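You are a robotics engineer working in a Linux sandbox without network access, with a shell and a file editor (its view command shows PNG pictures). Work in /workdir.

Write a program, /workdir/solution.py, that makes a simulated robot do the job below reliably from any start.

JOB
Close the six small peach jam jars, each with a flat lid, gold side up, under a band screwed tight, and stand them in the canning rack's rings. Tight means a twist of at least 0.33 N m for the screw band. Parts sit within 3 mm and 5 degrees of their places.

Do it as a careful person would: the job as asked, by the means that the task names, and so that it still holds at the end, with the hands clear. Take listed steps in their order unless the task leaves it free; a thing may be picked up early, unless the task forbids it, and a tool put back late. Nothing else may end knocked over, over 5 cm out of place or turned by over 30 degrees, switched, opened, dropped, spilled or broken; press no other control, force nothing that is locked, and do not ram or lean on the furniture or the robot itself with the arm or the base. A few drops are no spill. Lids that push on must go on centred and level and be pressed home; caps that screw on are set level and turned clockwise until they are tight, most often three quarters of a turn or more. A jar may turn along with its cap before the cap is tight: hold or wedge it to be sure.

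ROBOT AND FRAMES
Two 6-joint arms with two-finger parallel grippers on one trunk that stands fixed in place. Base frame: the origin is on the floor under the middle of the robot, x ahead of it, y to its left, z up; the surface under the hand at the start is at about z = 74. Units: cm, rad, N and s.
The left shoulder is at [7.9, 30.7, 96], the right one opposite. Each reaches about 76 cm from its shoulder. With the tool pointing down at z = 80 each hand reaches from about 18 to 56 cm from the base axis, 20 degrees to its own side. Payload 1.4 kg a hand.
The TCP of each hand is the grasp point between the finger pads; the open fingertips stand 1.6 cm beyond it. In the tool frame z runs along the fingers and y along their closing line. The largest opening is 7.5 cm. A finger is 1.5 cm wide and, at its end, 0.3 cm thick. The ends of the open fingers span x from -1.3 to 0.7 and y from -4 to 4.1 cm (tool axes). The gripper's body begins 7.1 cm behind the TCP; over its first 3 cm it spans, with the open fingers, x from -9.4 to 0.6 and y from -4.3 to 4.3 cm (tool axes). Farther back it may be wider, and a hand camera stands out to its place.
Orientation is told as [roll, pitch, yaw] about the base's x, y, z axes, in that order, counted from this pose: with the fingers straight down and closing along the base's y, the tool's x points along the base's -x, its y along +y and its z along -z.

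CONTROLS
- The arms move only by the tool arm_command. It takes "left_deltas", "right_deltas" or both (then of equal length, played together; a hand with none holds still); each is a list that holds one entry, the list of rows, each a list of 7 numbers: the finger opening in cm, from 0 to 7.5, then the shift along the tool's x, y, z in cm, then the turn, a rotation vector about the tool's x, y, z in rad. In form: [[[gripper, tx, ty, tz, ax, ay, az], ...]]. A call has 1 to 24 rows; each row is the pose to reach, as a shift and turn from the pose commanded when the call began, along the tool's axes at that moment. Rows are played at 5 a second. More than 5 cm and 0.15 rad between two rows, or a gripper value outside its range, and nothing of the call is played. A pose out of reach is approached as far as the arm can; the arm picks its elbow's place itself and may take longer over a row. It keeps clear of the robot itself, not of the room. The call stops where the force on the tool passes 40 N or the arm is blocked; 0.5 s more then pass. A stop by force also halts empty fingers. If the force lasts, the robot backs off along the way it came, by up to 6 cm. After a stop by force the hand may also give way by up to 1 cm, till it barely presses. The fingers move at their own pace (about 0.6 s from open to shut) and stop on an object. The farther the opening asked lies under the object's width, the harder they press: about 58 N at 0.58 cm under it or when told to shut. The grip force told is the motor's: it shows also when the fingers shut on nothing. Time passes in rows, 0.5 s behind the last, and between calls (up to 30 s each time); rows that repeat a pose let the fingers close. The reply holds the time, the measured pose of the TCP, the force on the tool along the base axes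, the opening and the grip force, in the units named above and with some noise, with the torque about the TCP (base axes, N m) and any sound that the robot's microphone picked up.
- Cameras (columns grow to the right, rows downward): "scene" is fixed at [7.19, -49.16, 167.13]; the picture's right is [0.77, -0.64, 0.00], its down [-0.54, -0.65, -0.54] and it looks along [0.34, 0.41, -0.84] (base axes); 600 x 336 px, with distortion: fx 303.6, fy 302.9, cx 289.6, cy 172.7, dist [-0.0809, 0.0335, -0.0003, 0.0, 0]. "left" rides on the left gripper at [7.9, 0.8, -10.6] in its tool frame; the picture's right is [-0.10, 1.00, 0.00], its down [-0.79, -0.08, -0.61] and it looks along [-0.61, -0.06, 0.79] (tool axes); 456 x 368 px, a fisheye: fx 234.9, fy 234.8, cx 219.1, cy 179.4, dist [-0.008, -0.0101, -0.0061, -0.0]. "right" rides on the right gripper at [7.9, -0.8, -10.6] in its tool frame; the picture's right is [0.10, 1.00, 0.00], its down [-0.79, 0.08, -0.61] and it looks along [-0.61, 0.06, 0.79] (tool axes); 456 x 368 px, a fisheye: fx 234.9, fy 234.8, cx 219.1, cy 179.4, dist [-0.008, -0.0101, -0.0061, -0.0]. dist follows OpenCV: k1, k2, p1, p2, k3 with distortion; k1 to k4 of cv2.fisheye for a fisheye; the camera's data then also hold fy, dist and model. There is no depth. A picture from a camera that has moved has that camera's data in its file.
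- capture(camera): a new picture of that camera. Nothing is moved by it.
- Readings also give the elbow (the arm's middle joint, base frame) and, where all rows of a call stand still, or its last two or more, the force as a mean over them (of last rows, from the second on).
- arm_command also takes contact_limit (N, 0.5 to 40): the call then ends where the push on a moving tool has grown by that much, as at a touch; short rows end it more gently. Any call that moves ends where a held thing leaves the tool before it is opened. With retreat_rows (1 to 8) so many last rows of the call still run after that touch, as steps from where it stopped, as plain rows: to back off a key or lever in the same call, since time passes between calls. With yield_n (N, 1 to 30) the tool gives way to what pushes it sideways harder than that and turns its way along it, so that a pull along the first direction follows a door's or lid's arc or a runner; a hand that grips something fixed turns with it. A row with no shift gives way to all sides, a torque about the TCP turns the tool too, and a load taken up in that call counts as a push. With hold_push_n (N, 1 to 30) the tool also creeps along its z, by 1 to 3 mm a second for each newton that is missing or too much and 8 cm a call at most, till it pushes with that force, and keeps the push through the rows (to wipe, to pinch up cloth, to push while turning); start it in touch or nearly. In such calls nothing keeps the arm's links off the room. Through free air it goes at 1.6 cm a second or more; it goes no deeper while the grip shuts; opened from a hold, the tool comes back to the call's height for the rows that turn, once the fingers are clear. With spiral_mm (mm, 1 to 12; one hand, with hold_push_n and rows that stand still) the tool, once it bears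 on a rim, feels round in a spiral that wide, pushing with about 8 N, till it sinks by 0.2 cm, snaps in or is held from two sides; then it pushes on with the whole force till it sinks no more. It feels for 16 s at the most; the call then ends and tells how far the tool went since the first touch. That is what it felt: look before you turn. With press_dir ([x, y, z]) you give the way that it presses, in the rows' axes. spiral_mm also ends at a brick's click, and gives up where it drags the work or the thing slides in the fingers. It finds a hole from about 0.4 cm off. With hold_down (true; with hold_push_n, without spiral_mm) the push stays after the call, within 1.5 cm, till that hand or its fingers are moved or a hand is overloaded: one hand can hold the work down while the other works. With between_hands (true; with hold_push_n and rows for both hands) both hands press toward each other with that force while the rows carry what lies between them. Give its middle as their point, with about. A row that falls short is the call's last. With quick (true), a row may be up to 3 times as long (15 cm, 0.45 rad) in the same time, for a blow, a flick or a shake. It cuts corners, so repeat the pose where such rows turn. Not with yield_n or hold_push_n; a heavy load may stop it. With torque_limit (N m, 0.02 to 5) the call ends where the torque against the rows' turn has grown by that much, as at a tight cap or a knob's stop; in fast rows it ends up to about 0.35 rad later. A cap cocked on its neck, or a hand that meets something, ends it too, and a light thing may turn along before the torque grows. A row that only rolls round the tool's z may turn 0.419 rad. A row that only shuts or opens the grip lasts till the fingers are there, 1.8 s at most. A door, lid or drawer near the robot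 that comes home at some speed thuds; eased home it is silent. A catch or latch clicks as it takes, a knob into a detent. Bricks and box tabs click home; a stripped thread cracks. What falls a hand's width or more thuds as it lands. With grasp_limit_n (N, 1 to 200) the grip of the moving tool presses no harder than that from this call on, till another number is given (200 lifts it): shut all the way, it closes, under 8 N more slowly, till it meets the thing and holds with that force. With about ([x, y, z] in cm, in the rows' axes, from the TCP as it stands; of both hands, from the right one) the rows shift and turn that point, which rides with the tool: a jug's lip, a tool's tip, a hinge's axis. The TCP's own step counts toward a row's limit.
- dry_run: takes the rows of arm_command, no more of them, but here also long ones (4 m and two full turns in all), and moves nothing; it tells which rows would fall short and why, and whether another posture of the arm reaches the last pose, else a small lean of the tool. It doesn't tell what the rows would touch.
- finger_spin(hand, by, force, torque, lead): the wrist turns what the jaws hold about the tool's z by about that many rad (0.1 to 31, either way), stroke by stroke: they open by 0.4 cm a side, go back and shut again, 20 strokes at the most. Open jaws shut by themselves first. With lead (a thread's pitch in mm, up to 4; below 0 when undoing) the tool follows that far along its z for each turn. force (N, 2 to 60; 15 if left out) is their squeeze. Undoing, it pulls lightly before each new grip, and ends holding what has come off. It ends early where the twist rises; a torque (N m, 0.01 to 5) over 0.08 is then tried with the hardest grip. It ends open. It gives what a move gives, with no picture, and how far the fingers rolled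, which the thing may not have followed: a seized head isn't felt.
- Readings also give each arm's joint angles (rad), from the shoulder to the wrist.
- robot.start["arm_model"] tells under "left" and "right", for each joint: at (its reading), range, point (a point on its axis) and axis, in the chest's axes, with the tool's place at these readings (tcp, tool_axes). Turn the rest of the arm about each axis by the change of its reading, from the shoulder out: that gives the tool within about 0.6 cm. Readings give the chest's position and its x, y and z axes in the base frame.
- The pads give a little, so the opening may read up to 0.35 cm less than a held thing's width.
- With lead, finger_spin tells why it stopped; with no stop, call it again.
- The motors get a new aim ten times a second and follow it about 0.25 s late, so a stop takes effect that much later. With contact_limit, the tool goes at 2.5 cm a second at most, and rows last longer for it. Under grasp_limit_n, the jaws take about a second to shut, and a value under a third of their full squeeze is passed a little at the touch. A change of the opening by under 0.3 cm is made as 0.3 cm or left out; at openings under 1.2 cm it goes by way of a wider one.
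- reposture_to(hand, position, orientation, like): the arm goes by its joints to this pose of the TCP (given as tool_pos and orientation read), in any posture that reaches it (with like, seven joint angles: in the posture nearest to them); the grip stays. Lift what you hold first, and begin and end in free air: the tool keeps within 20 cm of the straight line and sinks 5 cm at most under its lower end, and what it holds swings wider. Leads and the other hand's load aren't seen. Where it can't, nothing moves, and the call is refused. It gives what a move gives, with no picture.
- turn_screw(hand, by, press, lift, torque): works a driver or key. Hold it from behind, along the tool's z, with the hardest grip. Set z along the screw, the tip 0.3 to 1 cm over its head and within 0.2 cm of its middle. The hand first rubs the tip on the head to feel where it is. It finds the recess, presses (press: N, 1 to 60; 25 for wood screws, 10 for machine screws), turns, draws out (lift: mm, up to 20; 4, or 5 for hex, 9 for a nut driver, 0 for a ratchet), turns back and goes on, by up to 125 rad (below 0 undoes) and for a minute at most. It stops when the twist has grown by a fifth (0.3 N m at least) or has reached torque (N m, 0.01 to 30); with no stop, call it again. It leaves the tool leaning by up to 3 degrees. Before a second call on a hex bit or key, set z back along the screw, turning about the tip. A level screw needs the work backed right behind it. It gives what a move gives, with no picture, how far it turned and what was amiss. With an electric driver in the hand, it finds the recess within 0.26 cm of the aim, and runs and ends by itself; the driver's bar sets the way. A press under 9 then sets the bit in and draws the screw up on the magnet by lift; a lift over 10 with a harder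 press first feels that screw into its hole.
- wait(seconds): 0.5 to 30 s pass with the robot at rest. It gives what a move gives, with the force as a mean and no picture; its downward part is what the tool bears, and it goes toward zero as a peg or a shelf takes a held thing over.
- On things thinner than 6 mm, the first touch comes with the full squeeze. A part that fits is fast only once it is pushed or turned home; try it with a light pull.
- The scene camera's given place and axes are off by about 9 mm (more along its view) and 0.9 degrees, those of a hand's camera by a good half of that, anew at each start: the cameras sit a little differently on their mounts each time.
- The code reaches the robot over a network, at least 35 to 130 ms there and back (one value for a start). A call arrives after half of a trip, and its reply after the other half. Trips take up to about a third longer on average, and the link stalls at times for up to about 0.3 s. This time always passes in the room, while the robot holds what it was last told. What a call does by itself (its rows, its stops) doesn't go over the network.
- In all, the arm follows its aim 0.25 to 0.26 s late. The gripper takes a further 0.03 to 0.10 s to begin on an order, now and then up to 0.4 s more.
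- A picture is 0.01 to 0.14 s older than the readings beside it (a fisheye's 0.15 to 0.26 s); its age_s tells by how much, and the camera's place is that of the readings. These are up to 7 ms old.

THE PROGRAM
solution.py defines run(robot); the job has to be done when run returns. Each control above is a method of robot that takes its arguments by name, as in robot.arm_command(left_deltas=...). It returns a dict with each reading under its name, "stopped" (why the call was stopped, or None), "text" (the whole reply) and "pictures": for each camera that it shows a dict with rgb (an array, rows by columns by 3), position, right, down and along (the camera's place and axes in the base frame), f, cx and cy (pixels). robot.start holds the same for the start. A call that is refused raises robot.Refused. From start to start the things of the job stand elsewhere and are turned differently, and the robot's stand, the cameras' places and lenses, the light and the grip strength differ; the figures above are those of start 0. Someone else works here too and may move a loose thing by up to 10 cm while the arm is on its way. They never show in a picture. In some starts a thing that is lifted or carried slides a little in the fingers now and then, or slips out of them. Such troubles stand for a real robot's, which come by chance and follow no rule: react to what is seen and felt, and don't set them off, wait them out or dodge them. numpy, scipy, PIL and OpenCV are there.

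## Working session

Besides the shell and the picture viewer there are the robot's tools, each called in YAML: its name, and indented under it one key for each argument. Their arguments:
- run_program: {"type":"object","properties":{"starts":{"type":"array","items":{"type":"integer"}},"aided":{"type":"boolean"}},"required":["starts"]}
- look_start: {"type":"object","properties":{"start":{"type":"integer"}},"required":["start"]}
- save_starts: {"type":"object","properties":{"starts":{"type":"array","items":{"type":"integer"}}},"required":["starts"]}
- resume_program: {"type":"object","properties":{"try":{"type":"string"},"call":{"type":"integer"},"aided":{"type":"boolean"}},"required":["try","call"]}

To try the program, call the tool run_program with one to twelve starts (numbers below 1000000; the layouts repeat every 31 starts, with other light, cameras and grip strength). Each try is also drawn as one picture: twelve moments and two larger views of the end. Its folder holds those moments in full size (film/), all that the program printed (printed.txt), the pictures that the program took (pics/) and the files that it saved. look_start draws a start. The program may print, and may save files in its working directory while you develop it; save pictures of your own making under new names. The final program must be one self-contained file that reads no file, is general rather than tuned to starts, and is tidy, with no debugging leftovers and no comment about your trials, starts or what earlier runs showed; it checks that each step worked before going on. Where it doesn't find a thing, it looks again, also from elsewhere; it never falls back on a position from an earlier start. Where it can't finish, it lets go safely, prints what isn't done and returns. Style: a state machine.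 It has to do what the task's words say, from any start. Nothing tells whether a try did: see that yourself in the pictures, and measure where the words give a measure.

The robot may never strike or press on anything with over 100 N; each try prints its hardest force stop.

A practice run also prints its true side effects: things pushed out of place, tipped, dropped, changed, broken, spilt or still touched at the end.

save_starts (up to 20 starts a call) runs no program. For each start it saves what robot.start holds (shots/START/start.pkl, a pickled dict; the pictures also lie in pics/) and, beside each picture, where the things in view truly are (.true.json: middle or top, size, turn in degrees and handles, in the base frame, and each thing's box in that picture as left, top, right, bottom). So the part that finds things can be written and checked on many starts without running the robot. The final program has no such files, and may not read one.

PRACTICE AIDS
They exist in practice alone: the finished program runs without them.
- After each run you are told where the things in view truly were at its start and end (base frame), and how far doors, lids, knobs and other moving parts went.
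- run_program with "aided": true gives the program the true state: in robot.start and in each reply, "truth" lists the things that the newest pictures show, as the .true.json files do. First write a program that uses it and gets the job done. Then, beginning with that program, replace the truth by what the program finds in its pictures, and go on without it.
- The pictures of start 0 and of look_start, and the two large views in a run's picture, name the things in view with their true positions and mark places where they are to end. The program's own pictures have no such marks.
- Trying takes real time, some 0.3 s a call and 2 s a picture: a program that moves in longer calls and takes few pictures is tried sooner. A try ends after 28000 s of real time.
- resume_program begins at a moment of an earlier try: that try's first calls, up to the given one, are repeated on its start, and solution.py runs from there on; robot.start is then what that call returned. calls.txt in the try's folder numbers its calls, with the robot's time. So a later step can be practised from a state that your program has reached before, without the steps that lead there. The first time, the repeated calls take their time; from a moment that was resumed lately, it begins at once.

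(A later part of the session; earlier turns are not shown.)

```bash
cd /workdir; cat src/e_plan.py src/f_survey.py
```

```text
# ---------------------------------------------------------------- planning grips and ways

COUNT = 6
RING_TOP = TABLE + 3.2
TABLE_SPACE = (45.0, 0.0), 100.0, TABLE + 11.5      # a column that holds all the things, wherever they are
RINGS = np.array([[x, y, RACK_FLOOR - PLATE] for x in (-9.65, 0.0, 9.65) for y in (-4.8, 4.8)])
HOLD = np.array([-0.3, 0.0, 0.75])          # a held thing's axis goes through this point of the tool
TIP_CORNERS = np.array([[0.65, 0.0, 1.6], [-1.0, 0.0, 1.6]])
SIGHT = np.array([-0.26, 0.0, 0.966])       # the middle of the camera's clear view, in the tool's axes,
SIGHT_PAST = np.array([-0.14, 0.0, 0.99])   # and of its view past a held thing
LEANS = (0.3, 0.45, 0.15, 0.6, 0.75, 0.0, 0.9, 1.05, -0.3, -0.45, -0.6)
SWINGS = (0.0, 0.25, -0.25, 0.5, -0.5, 0.8, -0.8, 1.1, -1.1, 1.45, -1.45, 1.8, -1.8)
BENDS = (0.6, 0.3)                          # of the elbow: a stretched arm moves less exactly
FULL_STROKE = np.linspace(1.9, -1.9, 20)


def hand_points():
    """Points on the open hand with its wrist and camera, in the tool's frame."""
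    points = [(x, 0.0, -12.4) for x in (0.0, 2.0, 4.0, 6.0)]
    points += product((6.9, 9.7), (-2.2, 0.0, 2.2), (-13.7, -10.8))
    for z, back, side in ((1.6, -1.0, 4.1), (0.0, -2.3, 4.3), (-2.0, -3.9, 4.7), (-3.5, -5.4, 5.4),
                          (-5.0, -9.4, 7.2), (-7.0, -9.4, 7.2), (-9.0, -9.4, 4.5)):
        across = (-side, side) if z > -6 else np.linspace(-side, side, 5)
        points += product(np.linspace(back, 0.65, int((0.65 - back) / 2.5) + 2), across, [z])
    wrist = [circle(r, z, 8) - [4.4, 0, 0] for r, z in ((3, -13), (3, -17), (3.5, -21), (4.5, -25), (4.5, -29))]
    return np.vstack([points, *wrist])


HAND = hand_points()
LEEWAY = np.minimum(0.05 + 0.15 * (1.6 - HAND[:, 2]), 0.9)


class Hold:
    """A thing and its pose in the tool's frame."""

    def __init__(self, thing, lean, tip=None):
        self.thing = thing
        R = tool_axes(0.0, lean)
        if tip is None:
            ground = TABLE if thing.place[2] < BOARD - 0.5 else BOARD
            tip = max(thing.kind.tip, ground + 0.1 - thing.place[2])
        self.in_tool = frame(R.T, HOLD + R[2] * (min((TIP_CORNERS - HOLD) @ R[2]) - tip))
        self.origin = None              # the place and the swing at which it was taken

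    def pose(self, arm, place, swing):
        """The tool's pose with the thing upright at this place, swung off the line from the shoulder."""
        return frame(rot([0, 0, arm.chain.heading_to(place) + swing]), place) @ inverse(self.in_tool)

    @property
    def points(self):
        kind = self.thing.kind
        return apply(self.in_tool, np.vstack([circle(kind.radius, z, 12) for z in np.linspace(0, kind.height, 3)]))


@dataclass
class Move:
    """A plan to carry a thing to a place."""
    arm: Arm
    hold: Hold
    pick: float         # the tool's swing where it takes the thing
    place: np.ndarray
    drop: float         # and where it puts it


class Scene:
    """What stands on the table and round it, and the free ways between."""

    def __init__(self):
        self.rack, self.ledge = upright([60.0, 8.0, PLATE]), 16.5       # until they are measured
        self.things = []
        self.posts = []
        self.barriers = []              # upright columns to keep out of: place, radius and top
        self.footholds = []             # every place where a thing has stood: the table is there

    def of(self, *kinds):
        return [thing for thing in self.things if thing.kind in kinds]

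    @property
    def rings(self):
        return apply(self.rack, RINGS)

    def ring_at(self, place):
        return next((ring for ring in self.rings if gap(ring, place) < 2.0), None)

    def update(self, known, seen):
        """Take over what a survey has found, with what is known of those things; tells whether all were found."""
        jars = [thing for thing in seen if thing.kind in JARS][:COUNT]
        for thing in sorted(seen, key=lambda thing: min((gap(thing.place, old.place) for old in known), default=0)):
            alike = [old for old in known if old.kind is thing.kind or (old.kind in JARS and thing.kind in JARS)]
            old = min(alike, key=lambda old: gap(old.place, thing.place), default=None)
            if old is None or gap(old.place, thing.place) > 12.0:
                continue
            known = [other for other in known if other is not old]
            if old.kind is CLOSED_JAR and thing.kind is LIDDED_JAR or old.kind is LIDDED_JAR and not old.troubles:
                thing.kind = old.kind if thing.kind is not OPEN_JAR else OPEN_JAR
            thing.troubles, thing.tight = old.troubles, old.tight and thing.kind is CLOSED_JAR
            thing.off = old.off if gap(old.place, thing.place) < 0.8 else None
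        for jar in jars:
            jar.place[2] = TABLE if self.ring_at(jar.place) is None else RACK_FLOOR
        lids, bands = (COUNT - sum(jar.kind in kinds for jar in jars) for kinds in (JARS[1:], JARS[2:]))
        loose = [thing for thing in seen if thing.kind is FLAT_LID][:lids] + [thing for thing in seen if thing.kind is SCREW_BAND][:bands]
        self.things = jars + loose
        for thing in self.things:
            marks = self.posts if thing.place[2] > BOARD else self.footholds
            if all(gap(thing.place, mark) > 3.0 for mark in marks):
                marks.append(thing.place)
        return len(self.things) == COUNT + lids + bands

    @contextmanager
    def keeping_out(self, place, radius, top):
        self.barriers.append((place, radius, top))
        try:
            yield
        finally:
            self.barriers.pop()

    @contextmanager
    def supposing(self, thing, place, kind=None):
        """For planning ahead: the scene with one thing elsewhere, or further on."""
        before = thing.place, thing.kind
        thing.place, thing.kind = place, kind or thing.kind
        try:
            yield
        finally:
            thing.place, thing.kind = before

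    def room(self, points, without=(), floor=True):
        """How far each point is from the nearest obstacle, but for the things left out."""
        x, y, z = np.moveaxis(points, -1, 0)
        along, across, _ = np.moveaxis(np.abs(apply(inverse(self.rack), points)), -1, 0)
        card = self.rack[0, 3] + np.abs(self.rack[0, :2]) @ [16.0, 9.2] + 5.5
        for far in self.footholds + self.posts:
            card = np.maximum(card, np.where(np.abs(y - far[1]) < 11, far[0] + 6.0, 0))
        gaps = [np.maximum(np.minimum(np.maximum(along - 14.2, across - 9.2), np.maximum(along - 17, across - 4)),
                           z - RING_TOP),
                np.maximum(x - self.ledge, np.abs(z - np.mean(LEDGE_LEVELS)) - np.ptp(LEDGE_LEVELS) / 2),
                np.maximum(card + 0.4 * (z - TABLE) - x, np.abs(y - self.rack[1, 3]) - 38),
                z - TABLE + (0 if floor else 99)]
        columns = [(thing.place, thing.kind.radius, thing.top[2]) for thing in self.things if thing not in without]
        columns += [(post, 6.3, BOARD) for post in self.posts] + [((6, side), 6.0, 101.0) for side in (-30, 30)]
        gaps += [np.maximum(np.hypot(x - at[0], y - at[1]) - radius, z - top) for at, radius, top in columns + self.barriers]
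        return np.min(gaps, axis=0)

    def fits(self, poses, without=(), margin=0.0):
        """Whether the hand touches nothing at these poses."""
        return np.all(self.room(np.array([apply(T, HAND) for T in poses]), without) >= LEEWAY + margin)

    def swings(self, arm, hold, place, hover, bend, without=(), among=SWINGS):
        """The swings at which the hand can come down to hold a thing at this place."""
        for swing in among:
            T = hold.pose(arm, place, swing)
            poses = [raised(T, hover), raised(T, hover / 2), T]
            if self.fits(poses, (hold.thing, *without)) and arm.reaches(*poses, bend=bend):
                yield swing

    def lifted(self, arm, hold, place, swing):
        """The pose at which a thing is just clear of its place, and of the ledge."""
        forward = max(0.0, self.ledge + hold.thing.kind.radius + 1.8 - place[0])
        return shifted(hold.pose(arm, place, swing), [forward, 0.0, self.lift(place)])

    def lift(self, place):
        return 2.5 if self.ring_at(place) is None else RING_TOP + 1.3 - RACK_FLOOR

    def route(self, arm, start, goal, hold=None):
        """The rows of the lowest free way from start to goal, or None."""
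        points = HAND if hold is None else np.vstack([HAND, hold.points])
        shoulder, without = arm.chain.points[0], () if hold is None else (hold.thing,)

        def least(poses):
            return self.room(np.array([apply(T, points) for T in poses]), without).min(axis=1)

        def via(T, level, limit):
            r = arm.chain.distance_to(T[:3, 3])
            return frame(T[:3, :3], [*(shoulder + (T[:3, 3] - shoulder) * np.clip(r, 23, limit) / r)[:2], level])

        ends, low = least([start, goal]), max(start[2, 3], goal[2, 3])
        for growth, rise, limit in product((0.15, 0.0), (None, 0, 3, 6, 9, 12, 16), (99, 60, 52, 44, 36)):
            if limit < 99 and (rise is None or limit > max(arm.chain.distance_to(T[:3, 3]) for T in (start, goal))):
                continue
            vias = [] if rise is None else [(via(T, low + rise, limit), T) for T in (start, goal)]
            goals = [V for V, T in vias if np.linalg.norm(V[:3, 3] - T[:3, 3]) > 0.5] + [goal]
            poses = arm.path(start, goals, 2.5 if hold and hold.thing.kind in JARS else 3.5)
            places = np.array([T[:3, 3] for T in poses])
            needs = [end + growth * np.linalg.norm(places - T[:3, 3], axis=1) for end, T in zip(ends, (start, goal))]
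            if np.all(least(poses) >= np.minimum(np.minimum(*needs), 1.8) - 0.15) and arm.reaches(*poses, margin=0.02, bend=0.2):
                return poses
        return None

    def viewpoints(self, arm, thing, distance, axes):
        """Free poses from which the camera sees the thing's top unhidden; those with the given axes first."""
        heading = arm.chain.heading_to(thing.place)
        wishes = sorted(product(LEANS, SWINGS), key=lambda wish: abs(wish[0] - 0.1) + 0.4 * abs(wish[1]))
        for R in (*axes, *(tool_axes(heading + swing, lean) for lean, swing in wishes)):
            for reach in (distance, distance + 7):
                T = frame(R, thing.top - R @ ((SIGHT_PAST if arm.hold else SIGHT) * reach + arm.mount[:3, 3]))
                rays = np.linspace(thing.top + circle(2.5, 0, 6), apply(T, arm.mount[:3, 3]), 20)[3:]
                if self.fits([T], margin=1.2) and self.room(rays, (thing,)).min() > 0 and arm.reaches(T):
                    yield T

    def spots(self, radius, without=()):
        """Free places on the table, with the room to spare round a thing of this radius."""
        low, high = np.min(self.footholds + self.posts, axis=0), np.max(self.footholds + self.posts, axis=0)
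        low[0] = min(low[0], self.rack[0, 3] - np.abs(self.rack[0, :2]) @ [14.0, 9.2] + 3.0)
        xs, ys = np.arange(low[0] - 0.5, high[0], 1.0), np.arange(low[1], high[1], 1.0)
        places = np.stack(np.meshgrid(xs, ys, [TABLE]), -1).reshape(-1, 3)
        spare = np.minimum(self.room(places - [0, 0, 9], without, floor=False), places[:, 0] - self.ledge) - radius
        return places[spare > 1.0], spare[spare > 1.0]

    def stroke(self, arm, hold, place, without=(), height=0.0):
        """The longest clockwise run of swings through which the hand can turn what it holds at this place."""
        runs = [[]]
        for swing in FULL_STROKE:
            T = hold.pose(arm, place, swing)
            if self.fits([T], without) and arm.reaches(T, raised(T, height)):
                runs[-1].append(swing)
            else:
                runs.append([])
        return max(runs, key=len)

    def carry(self, arms, thing, places, without=()):
        """A move of the thing to the first of these places that one of the arms can manage, or None."""
        picks = {}
        for bend, place, arm, lean in product(BENDS, places, arms, LEANS):
            if max(arm.chain.distance_to(p) for p in (place, thing.place)) > 50.5 + 24 * lean:
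                continue
            hold = Hold(thing, lean)
            if (bend, arm, lean) not in picks:
                hover = thing.kind.hover + 1.0
                picks[bend, arm, lean] = list(islice(self.swings(arm, hold, thing.place, hover, bend, without), 2))
            if not picks[bend, arm, lean]:
                continue
            hover = max(self.lift(place), thing.kind.hover)
            for drop in islice(self.swings(arm, hold, place, hover, bend, without), 2):
                for pick in picks[bend, arm, lean]:
                    ends = self.lifted(arm, hold, thing.place, pick), self.lifted(arm, hold, place, drop)
                    if self.route(arm, *ends, hold):
                        return Move(arm, hold, pick, place, drop)
        return None


def best_apart(places, costs, count, apart=3.0):
    """The cheapest places that are not too near each other."""
    chosen = []
    for place in places[np.argsort(costs)]:
        if len(chosen) < count and all(gap(place, other) >= apart for other in chosen):
            chosen.append(place)
    return chosen


# ---------------------------------------------------------------- moving about and looking round

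CLEAR = TABLE + 17.0                        # the hand is above everything from this height on
RACK_GUESSES = ((45, 8), (38, 8), (52, 8), (45, 22), (45, -6))
RACK_VIEWS = ((0.15, -0.7, 36), (0.3, -1.4, 32), (0.7, -0.6, 37), (0.8, 0.1, 35),      # lean, spin, distance
              (0.6, 0.9, 33), (0.3, 1.4, 34), (0.0, 0.6, 31), (0.1, 0.0, 29))
OVERVIEWS = {"left": ((-18, 30, 0.0), (-18, 40, 1.2), (-2, 10, 1.2), (-2, 30, 1.2), (14, 30, 1.2), (6, 40, 1.2),
                      (-2, 30, -1.2), (-2, 50, -1.2), (-18, 50, -1.2)),      # x and y from the rack, and the spin
             "right": ((-10, -40, -1.2), (-18, -40, 0.0), (-10, -30, 0.0), (-18, -10, 0.0), (-2, -30, 1.2), (-10, -40, 1.2))}


def view_of(arm, target, distance, lean=0.0, spin=0.0):
    """A pose in free air, near the one wished for, from which the camera sees the target."""
    heading = arm.chain.heading_to(target)
    for more in np.arange(0.0, 0.9, 0.08):
        R = tool_axes(heading, lean + more, spin)
        T = frame(R, target - R @ (SIGHT * distance + arm.mount[:3, 3]))
        T = raised(T, max(0.0, CLEAR - min(T[2, 3], apply(T, arm.mount[:3, 3])[2])))
        if arm.reaches(T, margin=0.12):
            return T
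    return None


def try_to_go(scene, arm, goal):
    rows = None if goal is None else scene.route(arm, arm.pose, goal, arm.hold)
    if rows:
        arm.play(rows + [goal])
    return bool(rows)


def go(scene, arm, goal):
    if not try_to_go(scene, arm, goal):
        raise Setback(f"the {arm.name} arm finds no free way")


def home_of(arm):
    """Out of the other arm's way, high over its own side."""
    heading, place = (0.6, [28.0, 45.0]) if arm.name == "left" else (-0.9, [23.0, -52.0])
    return frame(tool_axes(heading, 0.2), [*place, CLEAR + 6])


def is_home(arm):
    return np.linalg.norm(arm.pose[:3, 3] - home_of(arm)[:3, 3]) < 2.0


def go_home(scene, arm):
    if not is_home(arm):
        go(scene, arm, home_of(arm))


def survey_rack(scene, arm):
    """Calibrate the arm on the rack's holes; returns the rack's pose as this arm knows it."""
    for x, y in RACK_GUESSES:
        if try_to_go(scene, arm, view_of(arm, np.array([x, y, PLATE]), 38, 0.3)):
            holes = arm.note_rack(arm.look())
            if holes is not None:
                break
    else:
        raise Setback("the rack is not to be seen")
    for sweep in range(4):
        for lean, spin, distance in RACK_VIEWS:
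            middle = (holes.min(axis=0) + holes.max(axis=0)) / 2
            if try_to_go(scene, arm, view_of(arm, middle, distance + 2 * sweep, lean, spin * (1 - 0.2 * sweep))):
                picture = arm.look()
                more = arm.note_rack(picture)
                holes = holes if more is None else np.vstack([holes, more])
        rack = arm.calibrate(picture) if len(arm.rack_views) >= 8 else None
        if rack is not None:
            return rack
    raise Setback(f"the {arm.name} arm could not be calibrated")


def calibrate_arms(scene, arms):
    """Calibrate both arms and give them one frame; returns the rack's pose in it."""
    racks = []
    for arm in arms:
        racks.append(survey_rack(scene, arm))
        go_home(scene, arm)
    if racks[0][:3, 0] @ racks[1][:3, 0] < 0:
        racks[1] = turned(racks[1], np.pi, racks[1][:3, 3])
    rack = between(*racks, 0.5)
    for arm, own in zip(arms, racks):
        arm.chain.base = rack @ inverse(own) @ arm.chain.base
    return rack


def measure_ledge(scene, arms):
    reaches = []
    for arm, y in zip(arms, (18.0, -8.0)):
        go(scene, arm, view_of(arm, np.array([26.0, y, TABLE]), 36))
        reaches.append(find_ledge(arm.look()))
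        go_home(scene, arm)
    return max(reaches)


def overview(scene, arm, sweep):
    """Pictures of the arm's side of the table; each sweep takes them from other sides."""
    pictures = []
    for x, y, spin in OVERVIEWS[arm.name]:
        target = np.array([max(scene.rack[0, 3] + x, 27.0), scene.rack[1, 3] + y, TABLE])
        view = view_of(arm, target, 36, 0.0, (spin, -spin or 0.9, -0.9 * (spin == 0))[sweep])
        if view is not None and scene.fits([view], margin=1.0) and try_to_go(scene, arm, view):
            pictures.append(arm.look())
    go_home(scene, arm)
    return pictures
```

```bash
cd /workdir; cat src/g_skills.py src/h_choose.py
```

```text
# ---------------------------------------------------------------- handling the things

LID_SEAT = 9.7          # heights over a jar's foot: of its lid's foot,
THREAD_START = 9.3      # of a band's foot where its thread begins to take,
THREAD_END = 8.6        # and where it is home
THREAD_PITCH = 0.62
TWIST = 0.56            # N m as the wrists read it, which leaves a margin for their friction
VICE_LEAN, VICE_TIP = np.pi / 2, 1.3


def held_pose(arm):
    return arm.pose @ arm.hold.in_tool


def locate(scene, arm, thing, axes=(), distance=20.0):
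    """Measure a thing's place from close by, from several sides if need be; returns the picture that told."""
    cameras = []
    for view in scene.viewpoints(arm, thing, distance, axes):
        camera = apply(view, arm.mount[:3, 3])
        if any(np.linalg.norm(camera - other) < 7.0 for other in cameras) or not try_to_go(scene, arm, view):
            continue
        picture = arm.look()
        fit = fit_shape(picture, thing.kind.shape, upright(thing.place), reach=12.0)
        painted = paint_share(picture, thing.kind, fit.place) or 0.0
        if fit.support > 0.6 and fit.seen > 0.6 and painted > 0.4 and gap(fit.place, thing.place) < 1.5:
            thing.place = fit.place
            return picture
        cameras.append(camera)
        if len(cameras) == 3:
            break
    raise Setback(f"the {thing.kind.name} is not where it was")


def last_look(picture, thing):
    """Make sure from just above that the thing is still in its place; returns that place as it now appears."""
    fit = fit_shape(picture, thing.kind.shape, upright(thing.place), reach=9.0, height=0.05)
    if fit.support > 0.35 and gap(fit.place, thing.place) < (0.35 if thing.kind in JARS else 0.8):
        return fit.place
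    place = find_jam(picture, thing.place) if thing.kind in JARS else None
    if place is None or gap(place, thing.place) > 0.8:
        raise Setback(f"the {thing.kind.name} has moved")
    return place


def check_hold(arm, picture):
    """Measure how a held lid or band sits in the fingers."""
    hold, shape = arm.hold, arm.hold.thing.kind.shape
    expected = picture.tool @ hold.in_tool
    fit = fit_shape(picture, shape, expected, reach=12.0, height=0.03)
    if fit.support < 0.5 or gap(fit.place, expected[:3, 3]) > 0.3:
        slid = fit_shape(picture, shape, expected, reach=14.0, height=0.4, tilt=0.1)
        fit = slid if slid.support > fit.support + 0.05 else fit
    if fit.support < 0.35:
        raise Setback(f"the {hold.thing.kind.name} does not sit well in the fingers")
    hold.in_tool = inverse(picture.tool) @ fit.pose


def check_width(arm, kind):
    if abs(arm.width - (2 * kind.radius - 0.2)) > 0.4:
        raise Setback(f"the {arm.name} hand does not hold the {kind.name}")


def grasp(scene, arm, hold, swing):
    """Come down on a thing and grip it where it stands."""
    thing, kind = hold.thing, hold.thing.kind
    locate(scene, arm, thing, axes=[hold.pose(arm, thing.place, swing)[:3, :3]])
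    hover = raised(hold.pose(arm, thing.place, swing), kind.hover)
    go(scene, arm, hover)
    arm.settle(hover, [0.2, 0.1, 0.2])
    shift, across = last_look(arm.look(), thing) - thing.place, hover[:3, 1]
    sideways = across * (shift @ across)
    thing.place = thing.place + sideways + (0.0 if kind in JARS else 0.5) * (shift - sideways)
    goal = hold.pose(arm, thing.place, swing)
    arm.settle(raised(goal, kind.hover), [0.2, 0.05, 0.2])
    arm.descend(goal, 1.8)
    arm.settle(goal, [0.2, 0.15, 0.12])
    arm.grip(0.0, kind.squeeze)
    check_width(arm, kind)
    hold.in_tool[:3, 3] = apply(inverse(arm.pose), thing.place) * [1, 0, 1]
    hold.origin = thing.place, swing
    arm.hold = hold


def lift(scene, arm):
    hold = arm.hold
    arm.move(scene.lifted(arm, hold, *hold.origin), speed=1.0, straight=True, load=hold.thing.kind.weight)
    check_width(arm, hold.thing.kind)


def take(scene, arm, hold, swing):
    grasp(scene, arm, hold, swing)
    lift(scene, arm)
    if hold.thing.kind not in JARS:
        check_hold(arm, arm.look())


def let_go(arm, height):
    arm.grip(OPEN)
    arm.hold = None
    arm.move(raised(arm.pose, height), speed=1.0, straight=True, load=0.0)


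def lower(arm, place, swing):
    """Lower the held thing on to its place, let that bear the weight, and withdraw."""
    hold = arm.hold
    goal = hold.pose(arm, place, swing)
    arm.descend(raised(goal, 0.3), 1.0)
    arm.settle(raised(goal, 0.3), 0.08)
    arm.play([raised(goal, z) for z in (0.15, 0.0, -0.1, -0.15, -0.15)], load=0.0)
    hold.thing.place, hold.thing.off = np.r_[held_pose(arm)[:2, 3], place[2]], None
    let_go(arm, hold.thing.kind.hover)


def set_down(scene, arm, place, swing):
    hold = arm.hold
    go(scene, arm, scene.lifted(arm, hold, place, swing))
    check_width(arm, hold.thing.kind)
    if scene.ring_at(place) is not None:
        picture = arm.look()
        if is_astray(scene.rack, rack_holes(picture)):
            raise Setback("the rack has moved")
        shift = rack_shift(picture, scene.rack, place)
        place = place if shift is None else place + shift
    arm.settle(raised(hold.pose(arm, place, swing), scene.lift(place) - 0.6), 0.1)
    lower(arm, place, swing)


def nudge(scene, arm, hold, swing, shift):
    """Move a jar a little way where it stands."""
    grasp(scene, arm, hold, swing)
    place = hold.thing.place + shift
    arm.move(raised(hold.pose(arm, place, swing), 1.0), speed=0.5, straight=True, load=hold.thing.kind.weight)
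    lower(arm, place, swing)


def measure_in_ring(scene, arm, jar):
    """How far a jar stands off its ring's middle, measured against the holes round it."""
    picture = locate(scene, arm, jar, distance=25.0)
    ring = scene.ring_at(jar.place)
    if ring is None:
        raise Setback("the jar does not stand in a ring")
    shift = rack_shift(picture, scene.rack, ring)
    return (jar.place - ring - (0.0 if shift is None else shift)) * [1, 1, 0]


def hover_over(scene, arm, jar, height, swing):
    """Bring the held lid or band exactly over a jar, with its foot this high over the jar's."""
    hold = arm.hold
    check_hold(arm, locate(scene, arm, jar, axes=[hold.pose(arm, jar.place, swing)[:3, :3]]))
    go(scene, arm, hold.pose(arm, jar.place + [0, 0, height + 1.2], swing))
    picture = arm.look()
    last_look(picture, jar)
    arm.settle(hold.pose(arm, jar.place + [0, 0, height], swing), 0.06, tries=6)


def press_down(arm, push):
    """Press with the held thing where it is; returns the height that its foot comes to."""
    arm.play([arm.pose] * 3, push=[push / 2, push, push])
    return held_pose(arm)[2, 3]


def ease_off(arm):
    arm.play([arm.pose] * 2, push=0.0)
    arm.aim = None


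def lay_lid(scene, arm, jar, swing):
    hold = arm.hold
    hover_over(scene, arm, jar, LID_SEAT + 0.6, swing)
    arm.move(hold.pose(arm, jar.place + [0, 0, LID_SEAT], swing), speed=0.3, straight=True)
    scene.things.remove(hold.thing)
    jar.kind = LIDDED_JAR
    let_go(arm, 3.0)


def seat_band(scene, arm, jar, swing):
    """Set the held band level over the lid, down on the jar's thread."""
    hold = arm.hold
    for _ in range(3):
        hover_over(scene, arm, jar, LIDDED_JAR.height + 0.4, swing)
        arm.descend(hold.pose(arm, jar.place + [0, 0, THREAD_START], swing), 0.4)
        height = press_down(arm, 8.0) - jar.place[2]
        if abs(height - THREAD_START) < 0.35:
            return
        ease_off(arm)
        arm.move(raised(arm.pose, 2.5), speed=1.0, straight=True)
    raise Setback("the band does not go over the lid")


def turn_band(arm, swings, push):
    """Turn the held band through these swings, about its own axis and along its thread."""
    start = held_pose(arm)[:3, 3]
    count = int(np.ceil(abs(swings[-1] - swings[0]) / 0.12))
    steps = [*np.linspace(swings[0], swings[-1], count + 1)[1:], swings[-1]]
    arm.play([arm.hold.pose(arm, start + [0, 0, (swing - swings[0]) * THREAD_PITCH / (2 * np.pi)], swing) for swing in steps],
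             push=push, twist=0.05)
    return start[2] - held_pose(arm)[2, 3]


def vice_poses(arm, jar, place, swing):
    """The poses by which a level hand comes to a jar in the air: its entry, its halt and its grip."""
    grip = Hold(jar, VICE_LEAN, VICE_TIP).pose(arm, place, swing)
    back = -grip[:3, 2]
    entry = shifted(Hold(jar, VICE_LEAN - 0.25, VICE_TIP).pose(arm, place, swing), 15.0 * back + [0, 0, 2.0])
    return entry, shifted(grip, 5.5 * back), grip


def plan_meeting(scene, turner, holder, jar):
    """Where one hand can hold the jar by its band in the air and the other by its body."""
    places = np.array(list(product(np.arange(24.0, 45.0, 2.0), np.arange(-42.0, -10.0, 2.0), (TABLE + 12, TABLE + 14))))
    costs = [gap(p, jar.place) / 4 + abs(holder.chain.distance_to(p) - 62) + abs(turner.chain.distance_to(p) - 28) + p[2]
             for p in places]
    for place, swing in product(places[np.argsort(costs)[:80]], (0.0, 0.15, -0.15)):
        entry, halt, grip = vice_poses(holder, jar, place, swing)
        poses = [entry, between(entry, halt, 0.5), halt, grip]
        if scene.fits(poses, (jar,), margin=1.0) and holder.reaches(*poses, margin=0.08):
            stroke = scene.stroke(turner, turner.hold, place, (jar,))
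            if len(stroke) >= 16:
                return place, swing, stroke
    raise Setback("the hands find no place to meet")


def grip_jar_body(holder, jar, place, swing):
    """Close the level hand, from its halt, round the jar that the other hand holds out."""
    holder.settle(vice_poses(holder, jar, place, swing)[1], [0.15, 0.08, 0.2])
    place = find_jam(holder.look(), place)
    if place is None:
        raise Setback("the jar does not hang from its band")
    _, halt, grip = vice_poses(holder, jar, place, swing)
    holder.settle(halt, [0.15, 0.08, 0.2])
    for share in (0.35, 0.7, 1.0):
        holder.play(holder.leg(holder.pose, between(halt, grip, share), 0.8, straight=True))
        holder.check_free()
    holder.settle(grip, [0.2, 0.15, 0.2])
    holder.grip(0.0)
    check_width(holder, OPEN_JAR)


def twist_band(turner, holder, stroke):
    """Turn the band on the held jar till it is tight or the stroke ends; tells whether it is tight."""
    hold, start = turner.hold, held_pose(turner)[:3, 3]

    def pose(swing):
        return hold.pose(turner, start + [0, 0, (swing - stroke[0]) * THREAD_PITCH / (2 * np.pi)], swing)

    def swing_now():
        turn = held_pose(turner)[:2, 0]
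        return (np.arctan2(turn[1], turn[0]) - turner.chain.heading_to(start) + np.pi) % (2 * np.pi) - np.pi

    if not turner.play([pose(swing) for swing in np.arange(stroke[0], stroke[-1] + 0.15, -0.06)[1:]], torque_limit=0.25):
        return False
    tight = False
    for swing in np.arange(swing_now() - 0.04, stroke[-1] - 0.05, -0.03):
        turner.play([pose(swing)] * 3, push=0.0)
        tight = (turner.reading("wrist_torque")[2] - holder.reading("wrist_torque")[2]) / 2 > TWIST
        if tight:
            break
    ease_off(turner)
    return tight


def tighten(scene, turner, holder):
    """Screw the band tight in the air: one hand turns it while the other holds the jar."""
    jar = turner.hold.thing
    place, swing, stroke = plan_meeting(scene, turner, holder, jar)
    entry, halt, _ = vice_poses(holder, jar, place, swing)
    start = turner.hold.pose(turner, place, stroke[0])
    go(scene, turner, start)
    with scene.keeping_out(place, 11.0, TABLE + 60):
        try:
            go(scene, holder, entry)
            for _ in range(4):
                turner.move(start)
                turner.settle(start, 0.15)
                holder.move(halt, speed=2.0, straight=True)
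                try:
                    grip_jar_body(holder, jar, place, swing)
                    jar.tight = twist_band(turner, holder, stroke)
                finally:
                    holder.grip(OPEN)
                    holder.move(halt, speed=1.0, straight=True)
                    holder.move(entry, speed=2.0, straight=True)
                if jar.tight:
                    return
            raise Setback("the band does not get tight")
        finally:
            go_home(scene, holder)


# ---------------------------------------------------------------- choosing the next move

class Planner:
    """Finds moves for the two arms. The right hand turns the bands, pointing straight down."""

    def __init__(self, scene, left, right):
        self.scene, self.left, self.right = scene, left, right

    def nearer_first(self, place):
        return sorted((self.left, self.right), key=lambda arm: arm.chain.distance_to(place))

    def by_ease(self, kind, cost):
        return sorted(self.scene.of(kind), key=lambda thing: (thing.troubles, cost(thing.place)))

    def work_stroke(self, jar):
        """The swings through which a band can be turned on the jar where it stands; none if they are too few."""
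        if self.scene.ring_at(jar.place) is not None or self.right.chain.distance_to(jar.place) > 44:
            return []
        hold = Hold(Thing(SCREW_BAND, jar.place), 0.0)
        stroke = self.scene.stroke(self.right, hold, jar.place + [0, 0, THREAD_END], (jar,), height=3.5)
        return stroke if len(stroke) >= 14 else []

    def band_grip(self, bands=None):
        """A band that the right hand can take from straight above: the hold and the swing, or None."""
        for band in bands or self.by_ease(SCREW_BAND, lambda place: -place[1]):
            hold = Hold(band, 0.0)
            for swing in self.scene.swings(self.right, hold, band.place, 4.0, BENDS[1]):
                return hold, swing
        return None

    def relay(self, thing, cost, usable, count=20):
        """A move of the thing to the cheapest free spot that is usable, or None."""
        scene = self.scene
        places, spare = scene.spots(thing.kind.radius, (thing,))
        left, right = (np.hypot(*(places - arm.chain.points[0])[:, :2].T) for arm in (self.left, self.right))
        costs = cost(places, left, right) - np.minimum(spare, 7.0)
        for place in best_apart(places[np.isfinite(costs)], costs[np.isfinite(costs)], count):
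            move = scene.carry(self.nearer_first(thing.place), thing, [place]) if gap(place, thing.place) > 2.5 else None
            with scene.supposing(thing, place):
                if move and usable():
                    return move
        return None

    @staticmethod
    def work_cost(places, left, right):
        """Spots that both arms reach well, the right one pointing down."""
        return np.where((right > 17) & (right < 43), 0.15 * np.abs(right - 30) + 0.3 * np.maximum(left - 52, 0), np.inf)

    def bring_band(self):
        for band in self.by_ease(SCREW_BAND, self.right.chain.distance_to):
            move = self.relay(band, self.work_cost, lambda: self.band_grip([band]))
            if move:
                return move
        return None

    def bring_jar(self, jar, foresight):
        """A move of the jar to where it can be closed; with foresight, only to where nothing then blocks the rest."""
        def usable():
            if not self.work_stroke(jar):
                return False
            with self.scene.supposing(jar, jar.place, CLOSED_JAR):
                return not foresight or self.to_ring(jar) and (self.band_grip() or self.bring_band())

        return self.relay(jar, self.work_cost, usable)

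    def bring_out(self, thing):
        """A move of an awkwardly placed thing into the open, towards the middle."""
        def cost(places, left, right):
            return np.where(np.minimum(left, right) < 55, 0.2 * np.maximum(left, right) + np.maximum(self.scene.ledge + 12 - places[:, 0], 0), np.inf)

        return self.relay(thing, cost, lambda: True, count=60)

    def lid_onto(self, jar):
        for lid in self.by_ease(FLAT_LID, self.right.chain.distance_to):
            move = self.scene.carry(self.nearer_first(lid.place), lid, [jar.place + [0, 0, LID_SEAT]], (jar,))
            if move:
                return move
        return None

    def to_ring(self, jar):
        """A move of the jar into its ring or else a free one: the far ones first, since the hand comes in low."""
        scene = self.scene
        own = scene.ring_at(jar.place)
        free = [ring for ring in scene.rings if all(gap(ring, other.place) > 6.0 for other in scene.things if other is not jar)]
        for ring in [own] if own is not None else sorted(free, key=lambda ring: -self.left.chain.distance_to(ring)):
            move = scene.carry(self.nearer_first(ring), jar, [ring])
            if move:
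                return move
        return None
```

```bash
cd /workdir; cat src/i_job.py dev/e_job.py dev/offline.py tmp/ed.py tmp/v.py tmp/plan_sim.py
```

```text
# ---------------------------------------------------------------- the job

PATIENCE = 25           # setbacks before the job is given up


class Job:
    """The state machine: each state is a method that does one step and returns the next state."""

    def __init__(self, robot):
        link = Link(robot)
        self.arms = self.left, self.right = [Arm(link, name) for name in HANDS]
        self.scene = Scene()
        self.planner = Planner(self.scene, *self.arms)
        self.calibrated = False
        self.jar = self.move = None     # what the present step is about
        self.involved = []
        self.surveyed = False           # nothing has been touched since the last survey
        self.setbacks = 0

    def run(self):
        state = self.calibrate
        while state is not None:
            try:
                state = state()
            except Setback as setback:
                print(f"{state.__name__}: {setback}")
                self.setbacks += 1
                for thing in self.involved:
                    thing.troubles += 1
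                self.involved = []
                state = self.recover if self.setbacks < PATIENCE + 3 and self.calibrated else self.give_up

    def calibrate(self):
        scene = self.scene
        with scene.keeping_out(*TABLE_SPACE):
            for arm in self.arms:
                go_home(scene, arm)
            scene.rack = calibrate_arms(scene, self.arms)
            scene.ledge = measure_ledge(scene, self.arms)
        self.calibrated = True
        return self.survey

    def survey(self):
        """Look over the table; if something is missing, look again from other sides."""
        scene, known, pictures, sightings = self.scene, self.scene.things, [], []
        for arm in self.arms:
            go_home(scene, arm)
        for sweep in range(3):
            with scene.keeping_out(*TABLE_SPACE):
                fresh = [picture for arm in self.arms for picture in overview(scene, arm, sweep)]
            pictures += fresh
            sightings += [sighting for picture in fresh for sighting in sight_things(picture)]
            self.check_rack(pictures)
            if scene.update(known, find_things(pictures, sightings)):
                break
        self.surveyed = True
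        return self.decide

    def check_rack(self, pictures):
        views = [holes for holes in map(rack_holes, pictures) if len(holes)]
        if views and np.mean([is_astray(self.scene.rack, holes) for holes in views]) > 0.6:
            rack = find_rack(views)
            if rack is not None:
                self.scene.rack = rack

    def decide(self):
        """Choose the next step: the jar that is furthest on comes first."""
        scene, planner = self.scene, self.planner
        jars = [jar for jar in scene.of(*JARS) if not (jar.tight and jar.centred)]
        jars.sort(key=lambda jar: (jar.troubles // 3, -JARS.index(jar.kind), self.right.chain.distance_to(jar.place)))
        if not jars:
            return self.finish if self.surveyed else self.survey
        for foresight, self.jar in product((True, False), jars):
            state, self.move = self.step_for(self.jar, foresight)
            if self.move:
                self.surveyed = False
                return state
        if not self.surveyed:
            return self.survey
        for thing in sorted(jars + scene.of(FLAT_LID, SCREW_BAND), key=lambda thing: (thing.troubles, thing.place[0])):
            self.move = planner.bring_out(thing) if thing.troubles < 3 else None
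            if self.move:
                thing.troubles += 1
                return self.shift
        return self.give_up

    def step_for(self, jar, foresight):
        planner = self.planner
        if jar.tight:
            if self.scene.ring_at(jar.place) is None:
                return self.stand_in_rack, planner.to_ring(jar)
            return self.check_in_ring if jar.off is None else self.centre_in_ring, planner.to_ring(jar)
        if not planner.work_stroke(jar):
            return self.shift, planner.bring_jar(jar, foresight)
        if jar.kind is OPEN_JAR:
            return self.put_lid, planner.lid_onto(jar)
        if jar.kind is CLOSED_JAR:
            return self.regrip_band, (Hold(jar, 0.0), planner.work_stroke(jar)[0])
        grip = planner.band_grip()
        return (self.put_band, grip) if grip else (self.shift, planner.bring_band())

    def begin(self, arm, *things):
        self.involved = list(things)
        for other in self.arms:
            if other is not arm:
                go_home(self.scene, other)

    def shift(self):
        """Move a thing to a better place on the table."""
        move = self.move
        self.begin(move.arm, move.hold.thing)
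        take(self.scene, move.arm, move.hold, move.pick)
        set_down(self.scene, move.arm, move.place, move.drop)
        return self.decide

    def put_lid(self):
        move = self.move
        self.begin(move.arm, move.hold.thing, self.jar)
        take(self.scene, move.arm, move.hold, move.pick)
        lay_lid(self.scene, move.arm, self.jar, move.drop)
        locate(self.scene, move.arm, self.jar)
        return self.decide

    def put_band(self):
        (hold, swing), arm, jar = self.move, self.right, self.jar
        self.begin(arm, hold.thing, jar)
        take(self.scene, arm, hold, swing)
        stroke = self.planner.work_stroke(jar)
        seat_band(self.scene, arm, jar, stroke[0])
        turn_band(arm, stroke, 8.0)
        ease_off(arm)
        self.scene.things.remove(hold.thing)
        jar.kind, hold.thing, hold.origin = CLOSED_JAR, jar, (jar.place, stroke[-1])
        hold.in_tool = hold.in_tool @ upright([0, 0, -THREAD_END])
        return self.screw_tight

    def regrip_band(self):
        (hold, swing), arm = self.move, self.right
        self.begin(arm, self.jar)
        grasp(self.scene, arm, hold, swing)
        return self.screw_tight

    def screw_tight(self):
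        scene, arm = self.scene, self.right
        lift(scene, arm)
        tighten(scene, arm, self.left)
        place = arm.hold.origin[0]
        set_down(scene, arm, place, next(scene.swings(arm, arm.hold, place, 3.0, BENDS[1]), arm.hold.origin[1]))
        return self.decide

    def stand_in_rack(self):
        move = self.move
        self.begin(move.arm, self.jar)
        take(self.scene, move.arm, move.hold, move.pick)
        set_down(self.scene, move.arm, move.place, move.drop)
        return self.check_in_ring

    def centre_in_ring(self):
        move = self.move
        self.begin(move.arm, self.jar)
        nudge(self.scene, move.arm, move.hold, move.pick, -self.jar.off)
        return self.check_in_ring

    def check_in_ring(self):
        self.begin(self.move.arm, self.jar)
        self.jar.off = measure_in_ring(self.scene, self.move.arm, self.jar)
        return self.survey if self.jar.centred else self.decide

    def recover(self):
        """Put back what is held, take the hands away and look anew."""
        scene = self.scene
        for arm in self.arms:
            arm.aim = None
            if arm.hold is not None and arm.width > 5.5:
                hold = arm.hold
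                arm.move(raised(arm.pose, 1.5), speed=1.0, straight=True)
                set_down(scene, arm, *hold.origin)
            elif not is_home(arm):
                let_go(arm, float(np.clip(CLEAR - 3 - arm.pose[2, 3], 0.0, 6.0)))
            go_home(scene, arm)
        return self.survey if self.setbacks < PATIENCE else self.give_up

    def finish(self):
        if len(self.scene.of(*JARS)) < COUNT:
            return self.give_up
        print("All six jars are closed tight and stand in the rack.")
        return None

    def give_up(self):
        jars = self.scene.of(*JARS)
        print(f"Not done: {COUNT - sum(jar.tight for jar in jars)} of the jars are not closed tight, "
              f"{COUNT - sum(jar.centred for jar in jars)} do not stand in the rack.")
        return None


def run(robot):
    Job(robot).run()
import pickle,os,io,re,sys,json,traceback
np.set_printoptions(linewidth=200,suppress=True,precision=2)
CFG=json.load(open('/workdir/dev/cfg.json'))
KEY=re.search(r'start(\d+)',os.getcwd()).group(1)
LOG=[];PICS=[];CHK={}
class D: n=0; M=None; job=None
_call=Link.call
def _c(s,control,**kw):
    D.n+=1; r=_call(s,control,**kw)
    if control!='capture': LOG.append((D.n,control,{k:v for k,v in kw.items()},{k:v for k,v in r.items() if k not in('pictures','truth')}))
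    if r.get('stopped'): print(f'  [{D.n}] stopped:',r['stopped'])
    if r.get('sound'): print(f'  [{D.n}] sound:',r['sound'])
    return r
Link.call=_c
_look=Arm.look
def _l(a):
    p=_look(a); f=sys._getframe(1); PICS.append((D.n,a.name,f.f_code.co_name,p.pose,p.tool,a.width,a.link.reply.get('truth'))); return p
Arm.look=_l
def TR(place,key=''):
    L=[t for t in D.job.left.link.reply.get('truth') or [] if key in t['name'] and 'rack' not in t['name']]
    if not L or D.M is None: return ''
    t=min(L,key=lambda t:gap(apply(D.M,t['centre']),place)); c=apply(D.M,[*t['centre'][:2],t['foot_top_z'][0]])
    return f"true-est {c-place} t{t['tilt']}" if gap(c,place)<12 else ''
_fit=fit_shape
def fit_shape(picture,shape,start,reach=6.0,height=0.1,tilt=1e-4):
    f=_fit(picture,shape,start,reach,height,tilt); who=sys._getframe(1).f_code.co_name
    if who!='sight_things':
        name=[k for k,v in globals().items() if v is shape][0]
        print(f'   {D.n} {who[:8]} {name} d{f.place-start[:3,3]} s{f.support:.2f}/{f.seen:.2f}'+(f' tilt {f.tilt:.3f}' if tilt>1e-3 else ''),TR(f.place,{'LID':'lid','BAND':'band'}.get(name,'jam jar')))
    return f
_jam=find_jam
def find_jam(p,place):
    r=_jam(p,place); print(f'   {D.n} jam',None if r is None else f"{r-place} {TR(r,'jam jar')}"); return r
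_rs=rack_shift
def rack_shift(p,rack,near):
    r=_rs(p,rack,near); print(f'   {D.n} rack_shift',r); return r
_mr=measure_in_ring
def measure_in_ring(scene,arm,jar):
    r=_mr(scene,arm,jar); print(f'   {D.n} OFF',r,TR(scene.ring_at(jar.place),'jam jar')); return r
def FF(a): r=a.link.reply; return f"F{np.array(r[a.name+'_contact_force'])} M{np.array(r[a.name+'_wrist_torque'])} w{a.width}"
def traced(name,note):
    g=globals(); fn=g[name]
    def w(*a,**k):
        r=fn(*a,**k); arm=[x for x in a if isinstance(x,Arm)][0]; print(f'   {D.n} {name}',note(arm,r),FF(arm)); return r
    g[name]=w
for n in ('grasp','lift','press_down','turn_band','twist_band','ease_off','hover_over'): traced(n,lambda a,r:f"{'' if r is None else r} {held_pose(a)[:3,3]}")
traced('grip_jar_body',lambda a,r:'')
class P(pickle.Pickler):
    def persistent_id(s,o): return ('k',KINDS.index(o)) if isinstance(o,Kind) else ('a',HANDS.index(o.name)) if isinstance(o,Arm) else ('c',o.__name__) if isinstance(o,type) and o.__name__ in('Scene','Thing','Hold','Move') else None
    def reducer_override(s,o): return (object.__new__,(type(o),),o.__dict__) if isinstance(o,(Scene,Thing,Hold,Move)) else NotImplemented
class U(pickle.Unpickler):
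    def persistent_load(s,p): return KINDS[p[1]] if p[0]=='k' else D.job.arms[p[1]] if p[0]=='a' else globals()[p[1]]
def run(robot):
    path=f'/workdir/cache/{KEY}.pkl'; c=pickle.load(open(path,'rb')) if os.path.exists(path) and (CFG.get('cache') or CFG.get('resume')) else None
    now=dict(robot.start); now.pop('pictures',None)
    class R:
        Refused=robot.Refused; start=c['start'] if c else robot.start
        def __getattr__(s,k): return getattr(robot,k)
    J=D.job=Job(R()); J.left.link.reply.update(now); start=R.start
    def frames(rack):
        if 'truth' in start:
            t=[t for t in start['truth'] if 'rack' in t['name']][0]; yaw=np.radians(t['yaw']); a=rotvec(rack[:3,:3])[2]; yw=a+((yaw-a+np.pi/2)%np.pi-np.pi/2)
            D.M=rack@inverse(frame(rot([0,0,yw]),[*t['centre'][:2],PLATE]))
    cal=globals()['calibrate_arms']
    def calibrated(scene,arms):
        if c:
            for a in arms: a.chain.offsets,a.chain.base,a.mount,a.hidden=c[a.name]
            rack=c['rack']
        else:
            rack=cal(scene,arms); print('misfit',[(len(a.rack_views),round(a.misfit,2)) for a in arms])
            if not os.path.exists(path): pickle.dump(dict(start=dict(start),rack=rack,**{a.name:(a.chain.offsets,a.chain.base,a.mount,a.hidden) for a in arms}),open(path,'wb'))
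        frames(rack); return rack
    globals()['calibrate_arms']=calibrated
    def wrap(name):
        fn=getattr(J,name)
        def w():
            if name!='decide':
                b=io.BytesIO(); P(b).dump((J.scene,J.jar,J.move,J.involved,J.surveyed,J.setbacks,[(a.hold,a.opening,a.chain.load,a.aim,a.chain.offsets,a.chain.base,a.mount) for a in J.arms])); CHK[D.n]=(name,b.getvalue())
                m=J.move; print(f'{D.n} {name.upper()}',f'{m.arm.name} {m.hold.thing.kind.name} {m.hold.thing.place} lean {np.arccos(-m.hold.in_tool[2,2]):.2f} {m.pick} > {m.place} {m.drop}' if isinstance(m,Move) and name in('shift','put_lid','stand_in_rack') else '',flush=True)
            if name in CFG.get('stop',{}):
                CFG['stop'][name]-=1
                if CFG['stop'][name]<0: return None
            t=time.process_time(); r=fn()
            if name=='survey': print('  ',{k.name:len(J.scene.of(k)) for k in KINDS if J.scene.of(k)},'ledge %.1f'%J.scene.ledge)
            if name=='decide' and time.process_time()-t>8: print('   decide took %.0f'%(time.process_time()-t))
            return r
        w.__name__=name; setattr(J,name,w)
    for n in 'calibrate survey decide shift put_lid put_band regrip_band screw_tight stand_in_rack centre_in_ring check_in_ring recover finish give_up'.split(): wrap(n)
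    if CFG.get('resume'):
        tr,D.n=CFG['resume']; name,b=pickle.load(open(f'/workdir/runs/{tr}/log.pkl','rb'))['chk'][D.n]
        J.scene,J.jar,J.move,J.involved,J.surveyed,J.setbacks,A=U(io.BytesIO(b)).load(); J.planner=Planner(J.scene,*J.arms); J.calibrated=True; frames(c['rack'])
        for a,x in zip(J.arms,A): a.hold,a.opening,a.chain.load,a.aim,a.chain.offsets,a.chain.base,a.mount=x; a.hidden=c[a.name][3]
        J.calibrate=getattr(J,CFG.get('state') or name)
    try: J.run()
    except Exception: traceback.print_exc(file=sys.stdout)
    print('calls',D.n,'setbacks',J.setbacks)
    pickle.dump(dict(log=LOG,pics=PICS,chk=CHK,hidden={a.name:a.hidden for a in J.arms},M=D.M),open('log.pkl','wb'))
import pickle,sys,glob,json,time
for f in sorted(glob.glob('/workdir/src/[a-y]_*.py')): exec(compile(open(f).read(),f,'exec'))
sys.path.insert(0,'/workdir/tmp'); from mont import mont
np.set_printoptions(linewidth=200,suppress=True,precision=2)
class FakeRobot:
    Refused=KeyError
    def __init__(s,start): s.start=start
    def capture(s,camera): return {'pictures':{camera:s.next}}
def old_log(s,n=99):
    log=pickle.load(open(f'/workdir/runs/004_start{s}/log.pkl','rb')); link=Link(FakeRobot(log[0][1])); arms={h:Arm(link,h) for h in HANDS}; out={}; racks={}
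    for h,a in arms.items():
        E=[e for e in log if e[0]=='pic' and e[1]==h and e[2]=='rack']
        def look(e): link.reply.update(e[4]); link.robot.next=e[3]; return a.look()
        for e in E[:n]: p=look(e); a.note_rack(p)
        racks[h]=a.calibrate(p); out[h]=[look(e) for e in E]
    return log[0][1]['truth'],arms,out,racks
def draw(p,shape,pose,im,s):
    pts,_=contour(p,shape,pose)
    for u in p.project(apply(pose,pts)): cv2.circle(im,tuple(np.round((u+.5)*s-.5).astype(int).tolist()),1,(255,0,0),-1)

def load(run):
    d=pickle.load(open(f'/workdir/runs/{run}/log.pkl','rb')); P=[]
    for tag,name,shot,pose,tool,hidden,width,n,truth in d['pics']:
        p=Picture(shot,pose,hidden); p.tag,p.name,p.tool,p.width,p.n,p.truth=tag,name,tool,width,n,truth; P.append(p)
    return d,P
def crop(p,point,size=70,s=4,im=None):
    u=p.project(point); im=cv2.resize(p.rgb[...,::-1],None,fx=s,fy=s,interpolation=cv2.INTER_CUBIC) if im is None else im
    return cv2.getRectSubPix(im,(2*size*s,2*size*s),((u+.5)*s).tolist())
def truth_of(s):
    c=pickle.load(open(f'/workdir/cache/{s}.pkl','rb')); rack=c['rack']; T=c['start']['truth']
    t=[t for t in T if 'rack' in t['name']][0]; yaw=np.radians(t['yaw']); a=rotvec(rack[:3,:3])[2]; yw=a+((yaw-a+np.pi/2)%np.pi-np.pi/2)
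    M=rack@inverse(frame(rot([0,0,yw]),[*t['centre'][:2],PLATE]))
    return rack,M,{k:[apply(M,[*t['centre'][:2],t['foot_top_z'][0]]) for t in T if n in t['name']] for k,n in (('jar','jam jar'),('lid','lid'),('band','band'))}
def loadrun(run):
    d=pickle.load(open(f'/workdir/runs/{run}/log.pkl','rb')); d['run']=run; return d
def pic(d,n):
    "picture of call n of a Job run"
    _,name,who,pose,tool,width,truth=[p for p in d['pics'] if p[0]==n][0]
    k=sorted((x for x in glob.glob(f"/workdir/runs/{d['run']}/pics/*_*.json") if 'true' not in x),key=lambda x:int(x.split('/')[-1].split('_')[0])); f=k[[p[0] for p in d['pics']].index(n)-len(d['pics'])]
    shot=json.load(open(f)); shot['rgb']=cv2.imread(f[:-4]+'png')[...,::-1].copy()
    p=Picture(shot,pose,d['hidden'][name]); p.tool,p.who,p.name,p.truth,p.n=tool,who,name,truth,n; return p
def show(p,items=(),s=2,box=None):
    im=cv2.resize(p.rgb[...,::-1],None,fx=s,fy=s,interpolation=cv2.INTER_CUBIC)
    for shape,pose in items: draw(p,shape,pose if np.ndim(pose)==2 else upright(np.array(pose,float)),im,s)
    return im if box is None else im[box[1]*s:box[3]*s,box[0]*s:box[2]*s]
def truepos(d,p,key,near):
    L=[apply(d['M'],[*t['centre'][:2],t['foot_top_z'][0]]) for t in p.truth if key in t['name']]; return min(L,key=lambda c:gap(c,near))
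def sub(path,a,b):
    path='/workdir/'+path; s=open(path).read(); assert s.count(a)==1,(path,a,s.count(a)); open(path,'w').write(s.replace(a,b))
def cut(path,a,b,new):
    path='/workdir/'+path; s=open(path).read(); assert s.count(a)==1,(path,a,s.count(a)); i=s.index(a); j=s.index(b,i+1) if b else len(s); open(path,'w').write(s[:i]+new+s[j:])
# v.py run scale box n n n ...
exec(open('dev/offline.py').read())
d=loadrun(sys.argv[1]); s=int(sys.argv[2]); box=None if sys.argv[3]=='-' else tuple(map(int,sys.argv[3].split(',')))
ims=[show(pic(d,int(n)),[],s,box) for n in sys.argv[4:]]
per=max(1,1400//ims[0].shape[1]); ims+=[0*ims[0]]*(-len(ims)%per if len(ims)>per else 0)
cv2.imwrite('tmp/a.png',np.vstack([np.hstack(ims[i:i+per]) for i in range(0,len(ims),per)]))
exec(open('dev/offline.py').read())
lay=pickle.load(open('tmp/layouts.pkl','rb'))
def job_of(s):
    c=pickle.load(open(f'cache/{s}.pkl','rb')); J=Job(FakeRobot(c['start']))
    for a in J.arms: a.chain.offsets,a.chain.base,a.mount,a.hidden=c[a.name]
    rack,M,T=truth_of(s); J.scene.rack,J.scene.ledge=rack,lay[s][1]
    th=[Thing(k,np.array([*p[:2],k.feet[0]])) for n,k in (('jar',OPEN_JAR),('lid',FLAT_LID)) for p in T[n]]+[Thing(SCREW_BAND,p) for n,p in lay[s][0] if n=='band']
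    th+=[Thing(SCREW_BAND,np.array([*p[:2],TABLE])) for p in T['band'] if all(gap(p,t.place)>3 for t in th)]
    return J,J.scene.update([],th)
def simulate(s,verbose=False):
    J,ok=job_of(s); sc=J.scene; out=[]; t0=time.time(); J.surveyed=True
    def mv(m): return f'{m.arm.name[0]}{np.arccos(m.hold.in_tool[2,2]*-1):.2f} {m.hold.thing.place[0]:.0f},{m.hold.thing.place[1]:.0f}/{m.pick:g}>{m.place[0]:.0f},{m.place[1]:.0f}/{m.drop:g}'
    for i in range(60):
        J.surveyed=True; st=J.decide(); n=st.__name__; m=J.move
        if n in('finish','give_up'): out.append(n.upper()); break
        if n=='shift': out.append(('\n  J ' if m.hold.thing.kind in JARS else 'B ' if m.hold.thing.kind is SCREW_BAND else 'Lshift ')+mv(m)); m.hold.thing.place=m.place
        if n=='put_lid': out.append('L '+mv(m).split(' ')[0]+f'/{m.drop:g}'); sc.things.remove(m.hold.thing); J.jar.kind=LIDDED_JAR
        if n=='put_band':
            sc.things.remove(m[0].thing); J.jar.kind=CLOSED_JAR; J.right.hold=Hold(J.jar,0.0)
            try: p,sw,stroke=plan_meeting(sc,J.right,J.left,J.jar); out.append(f'T{len(J.planner.work_stroke(J.jar))} {p[0]:.0f},{p[1]:.0f},{p[2]:.0f}/{len(stroke)}')
            except Setback as e: out.append('NOMEET')
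            J.right.hold=None; J.jar.tight=True
        if n=='stand_in_rack': out.append('R '+mv(m).split(' ')[0]+f'/{m.pick:g}/{m.drop:g}'); J.jar.place=m.place; J.jar.off=np.zeros(3)
    print(s,ok,'%.0fs'%(time.time()-t0),' | '.join(out) if verbose or out[-1]!='FINISH' or 'NOMEET' in out else f'FINISH {len(out)}',flush=True)
    return J
if __name__=='__main__':
    for s in map(int,sys.argv[2:]): simulate(s,sys.argv[1]=='v')
```

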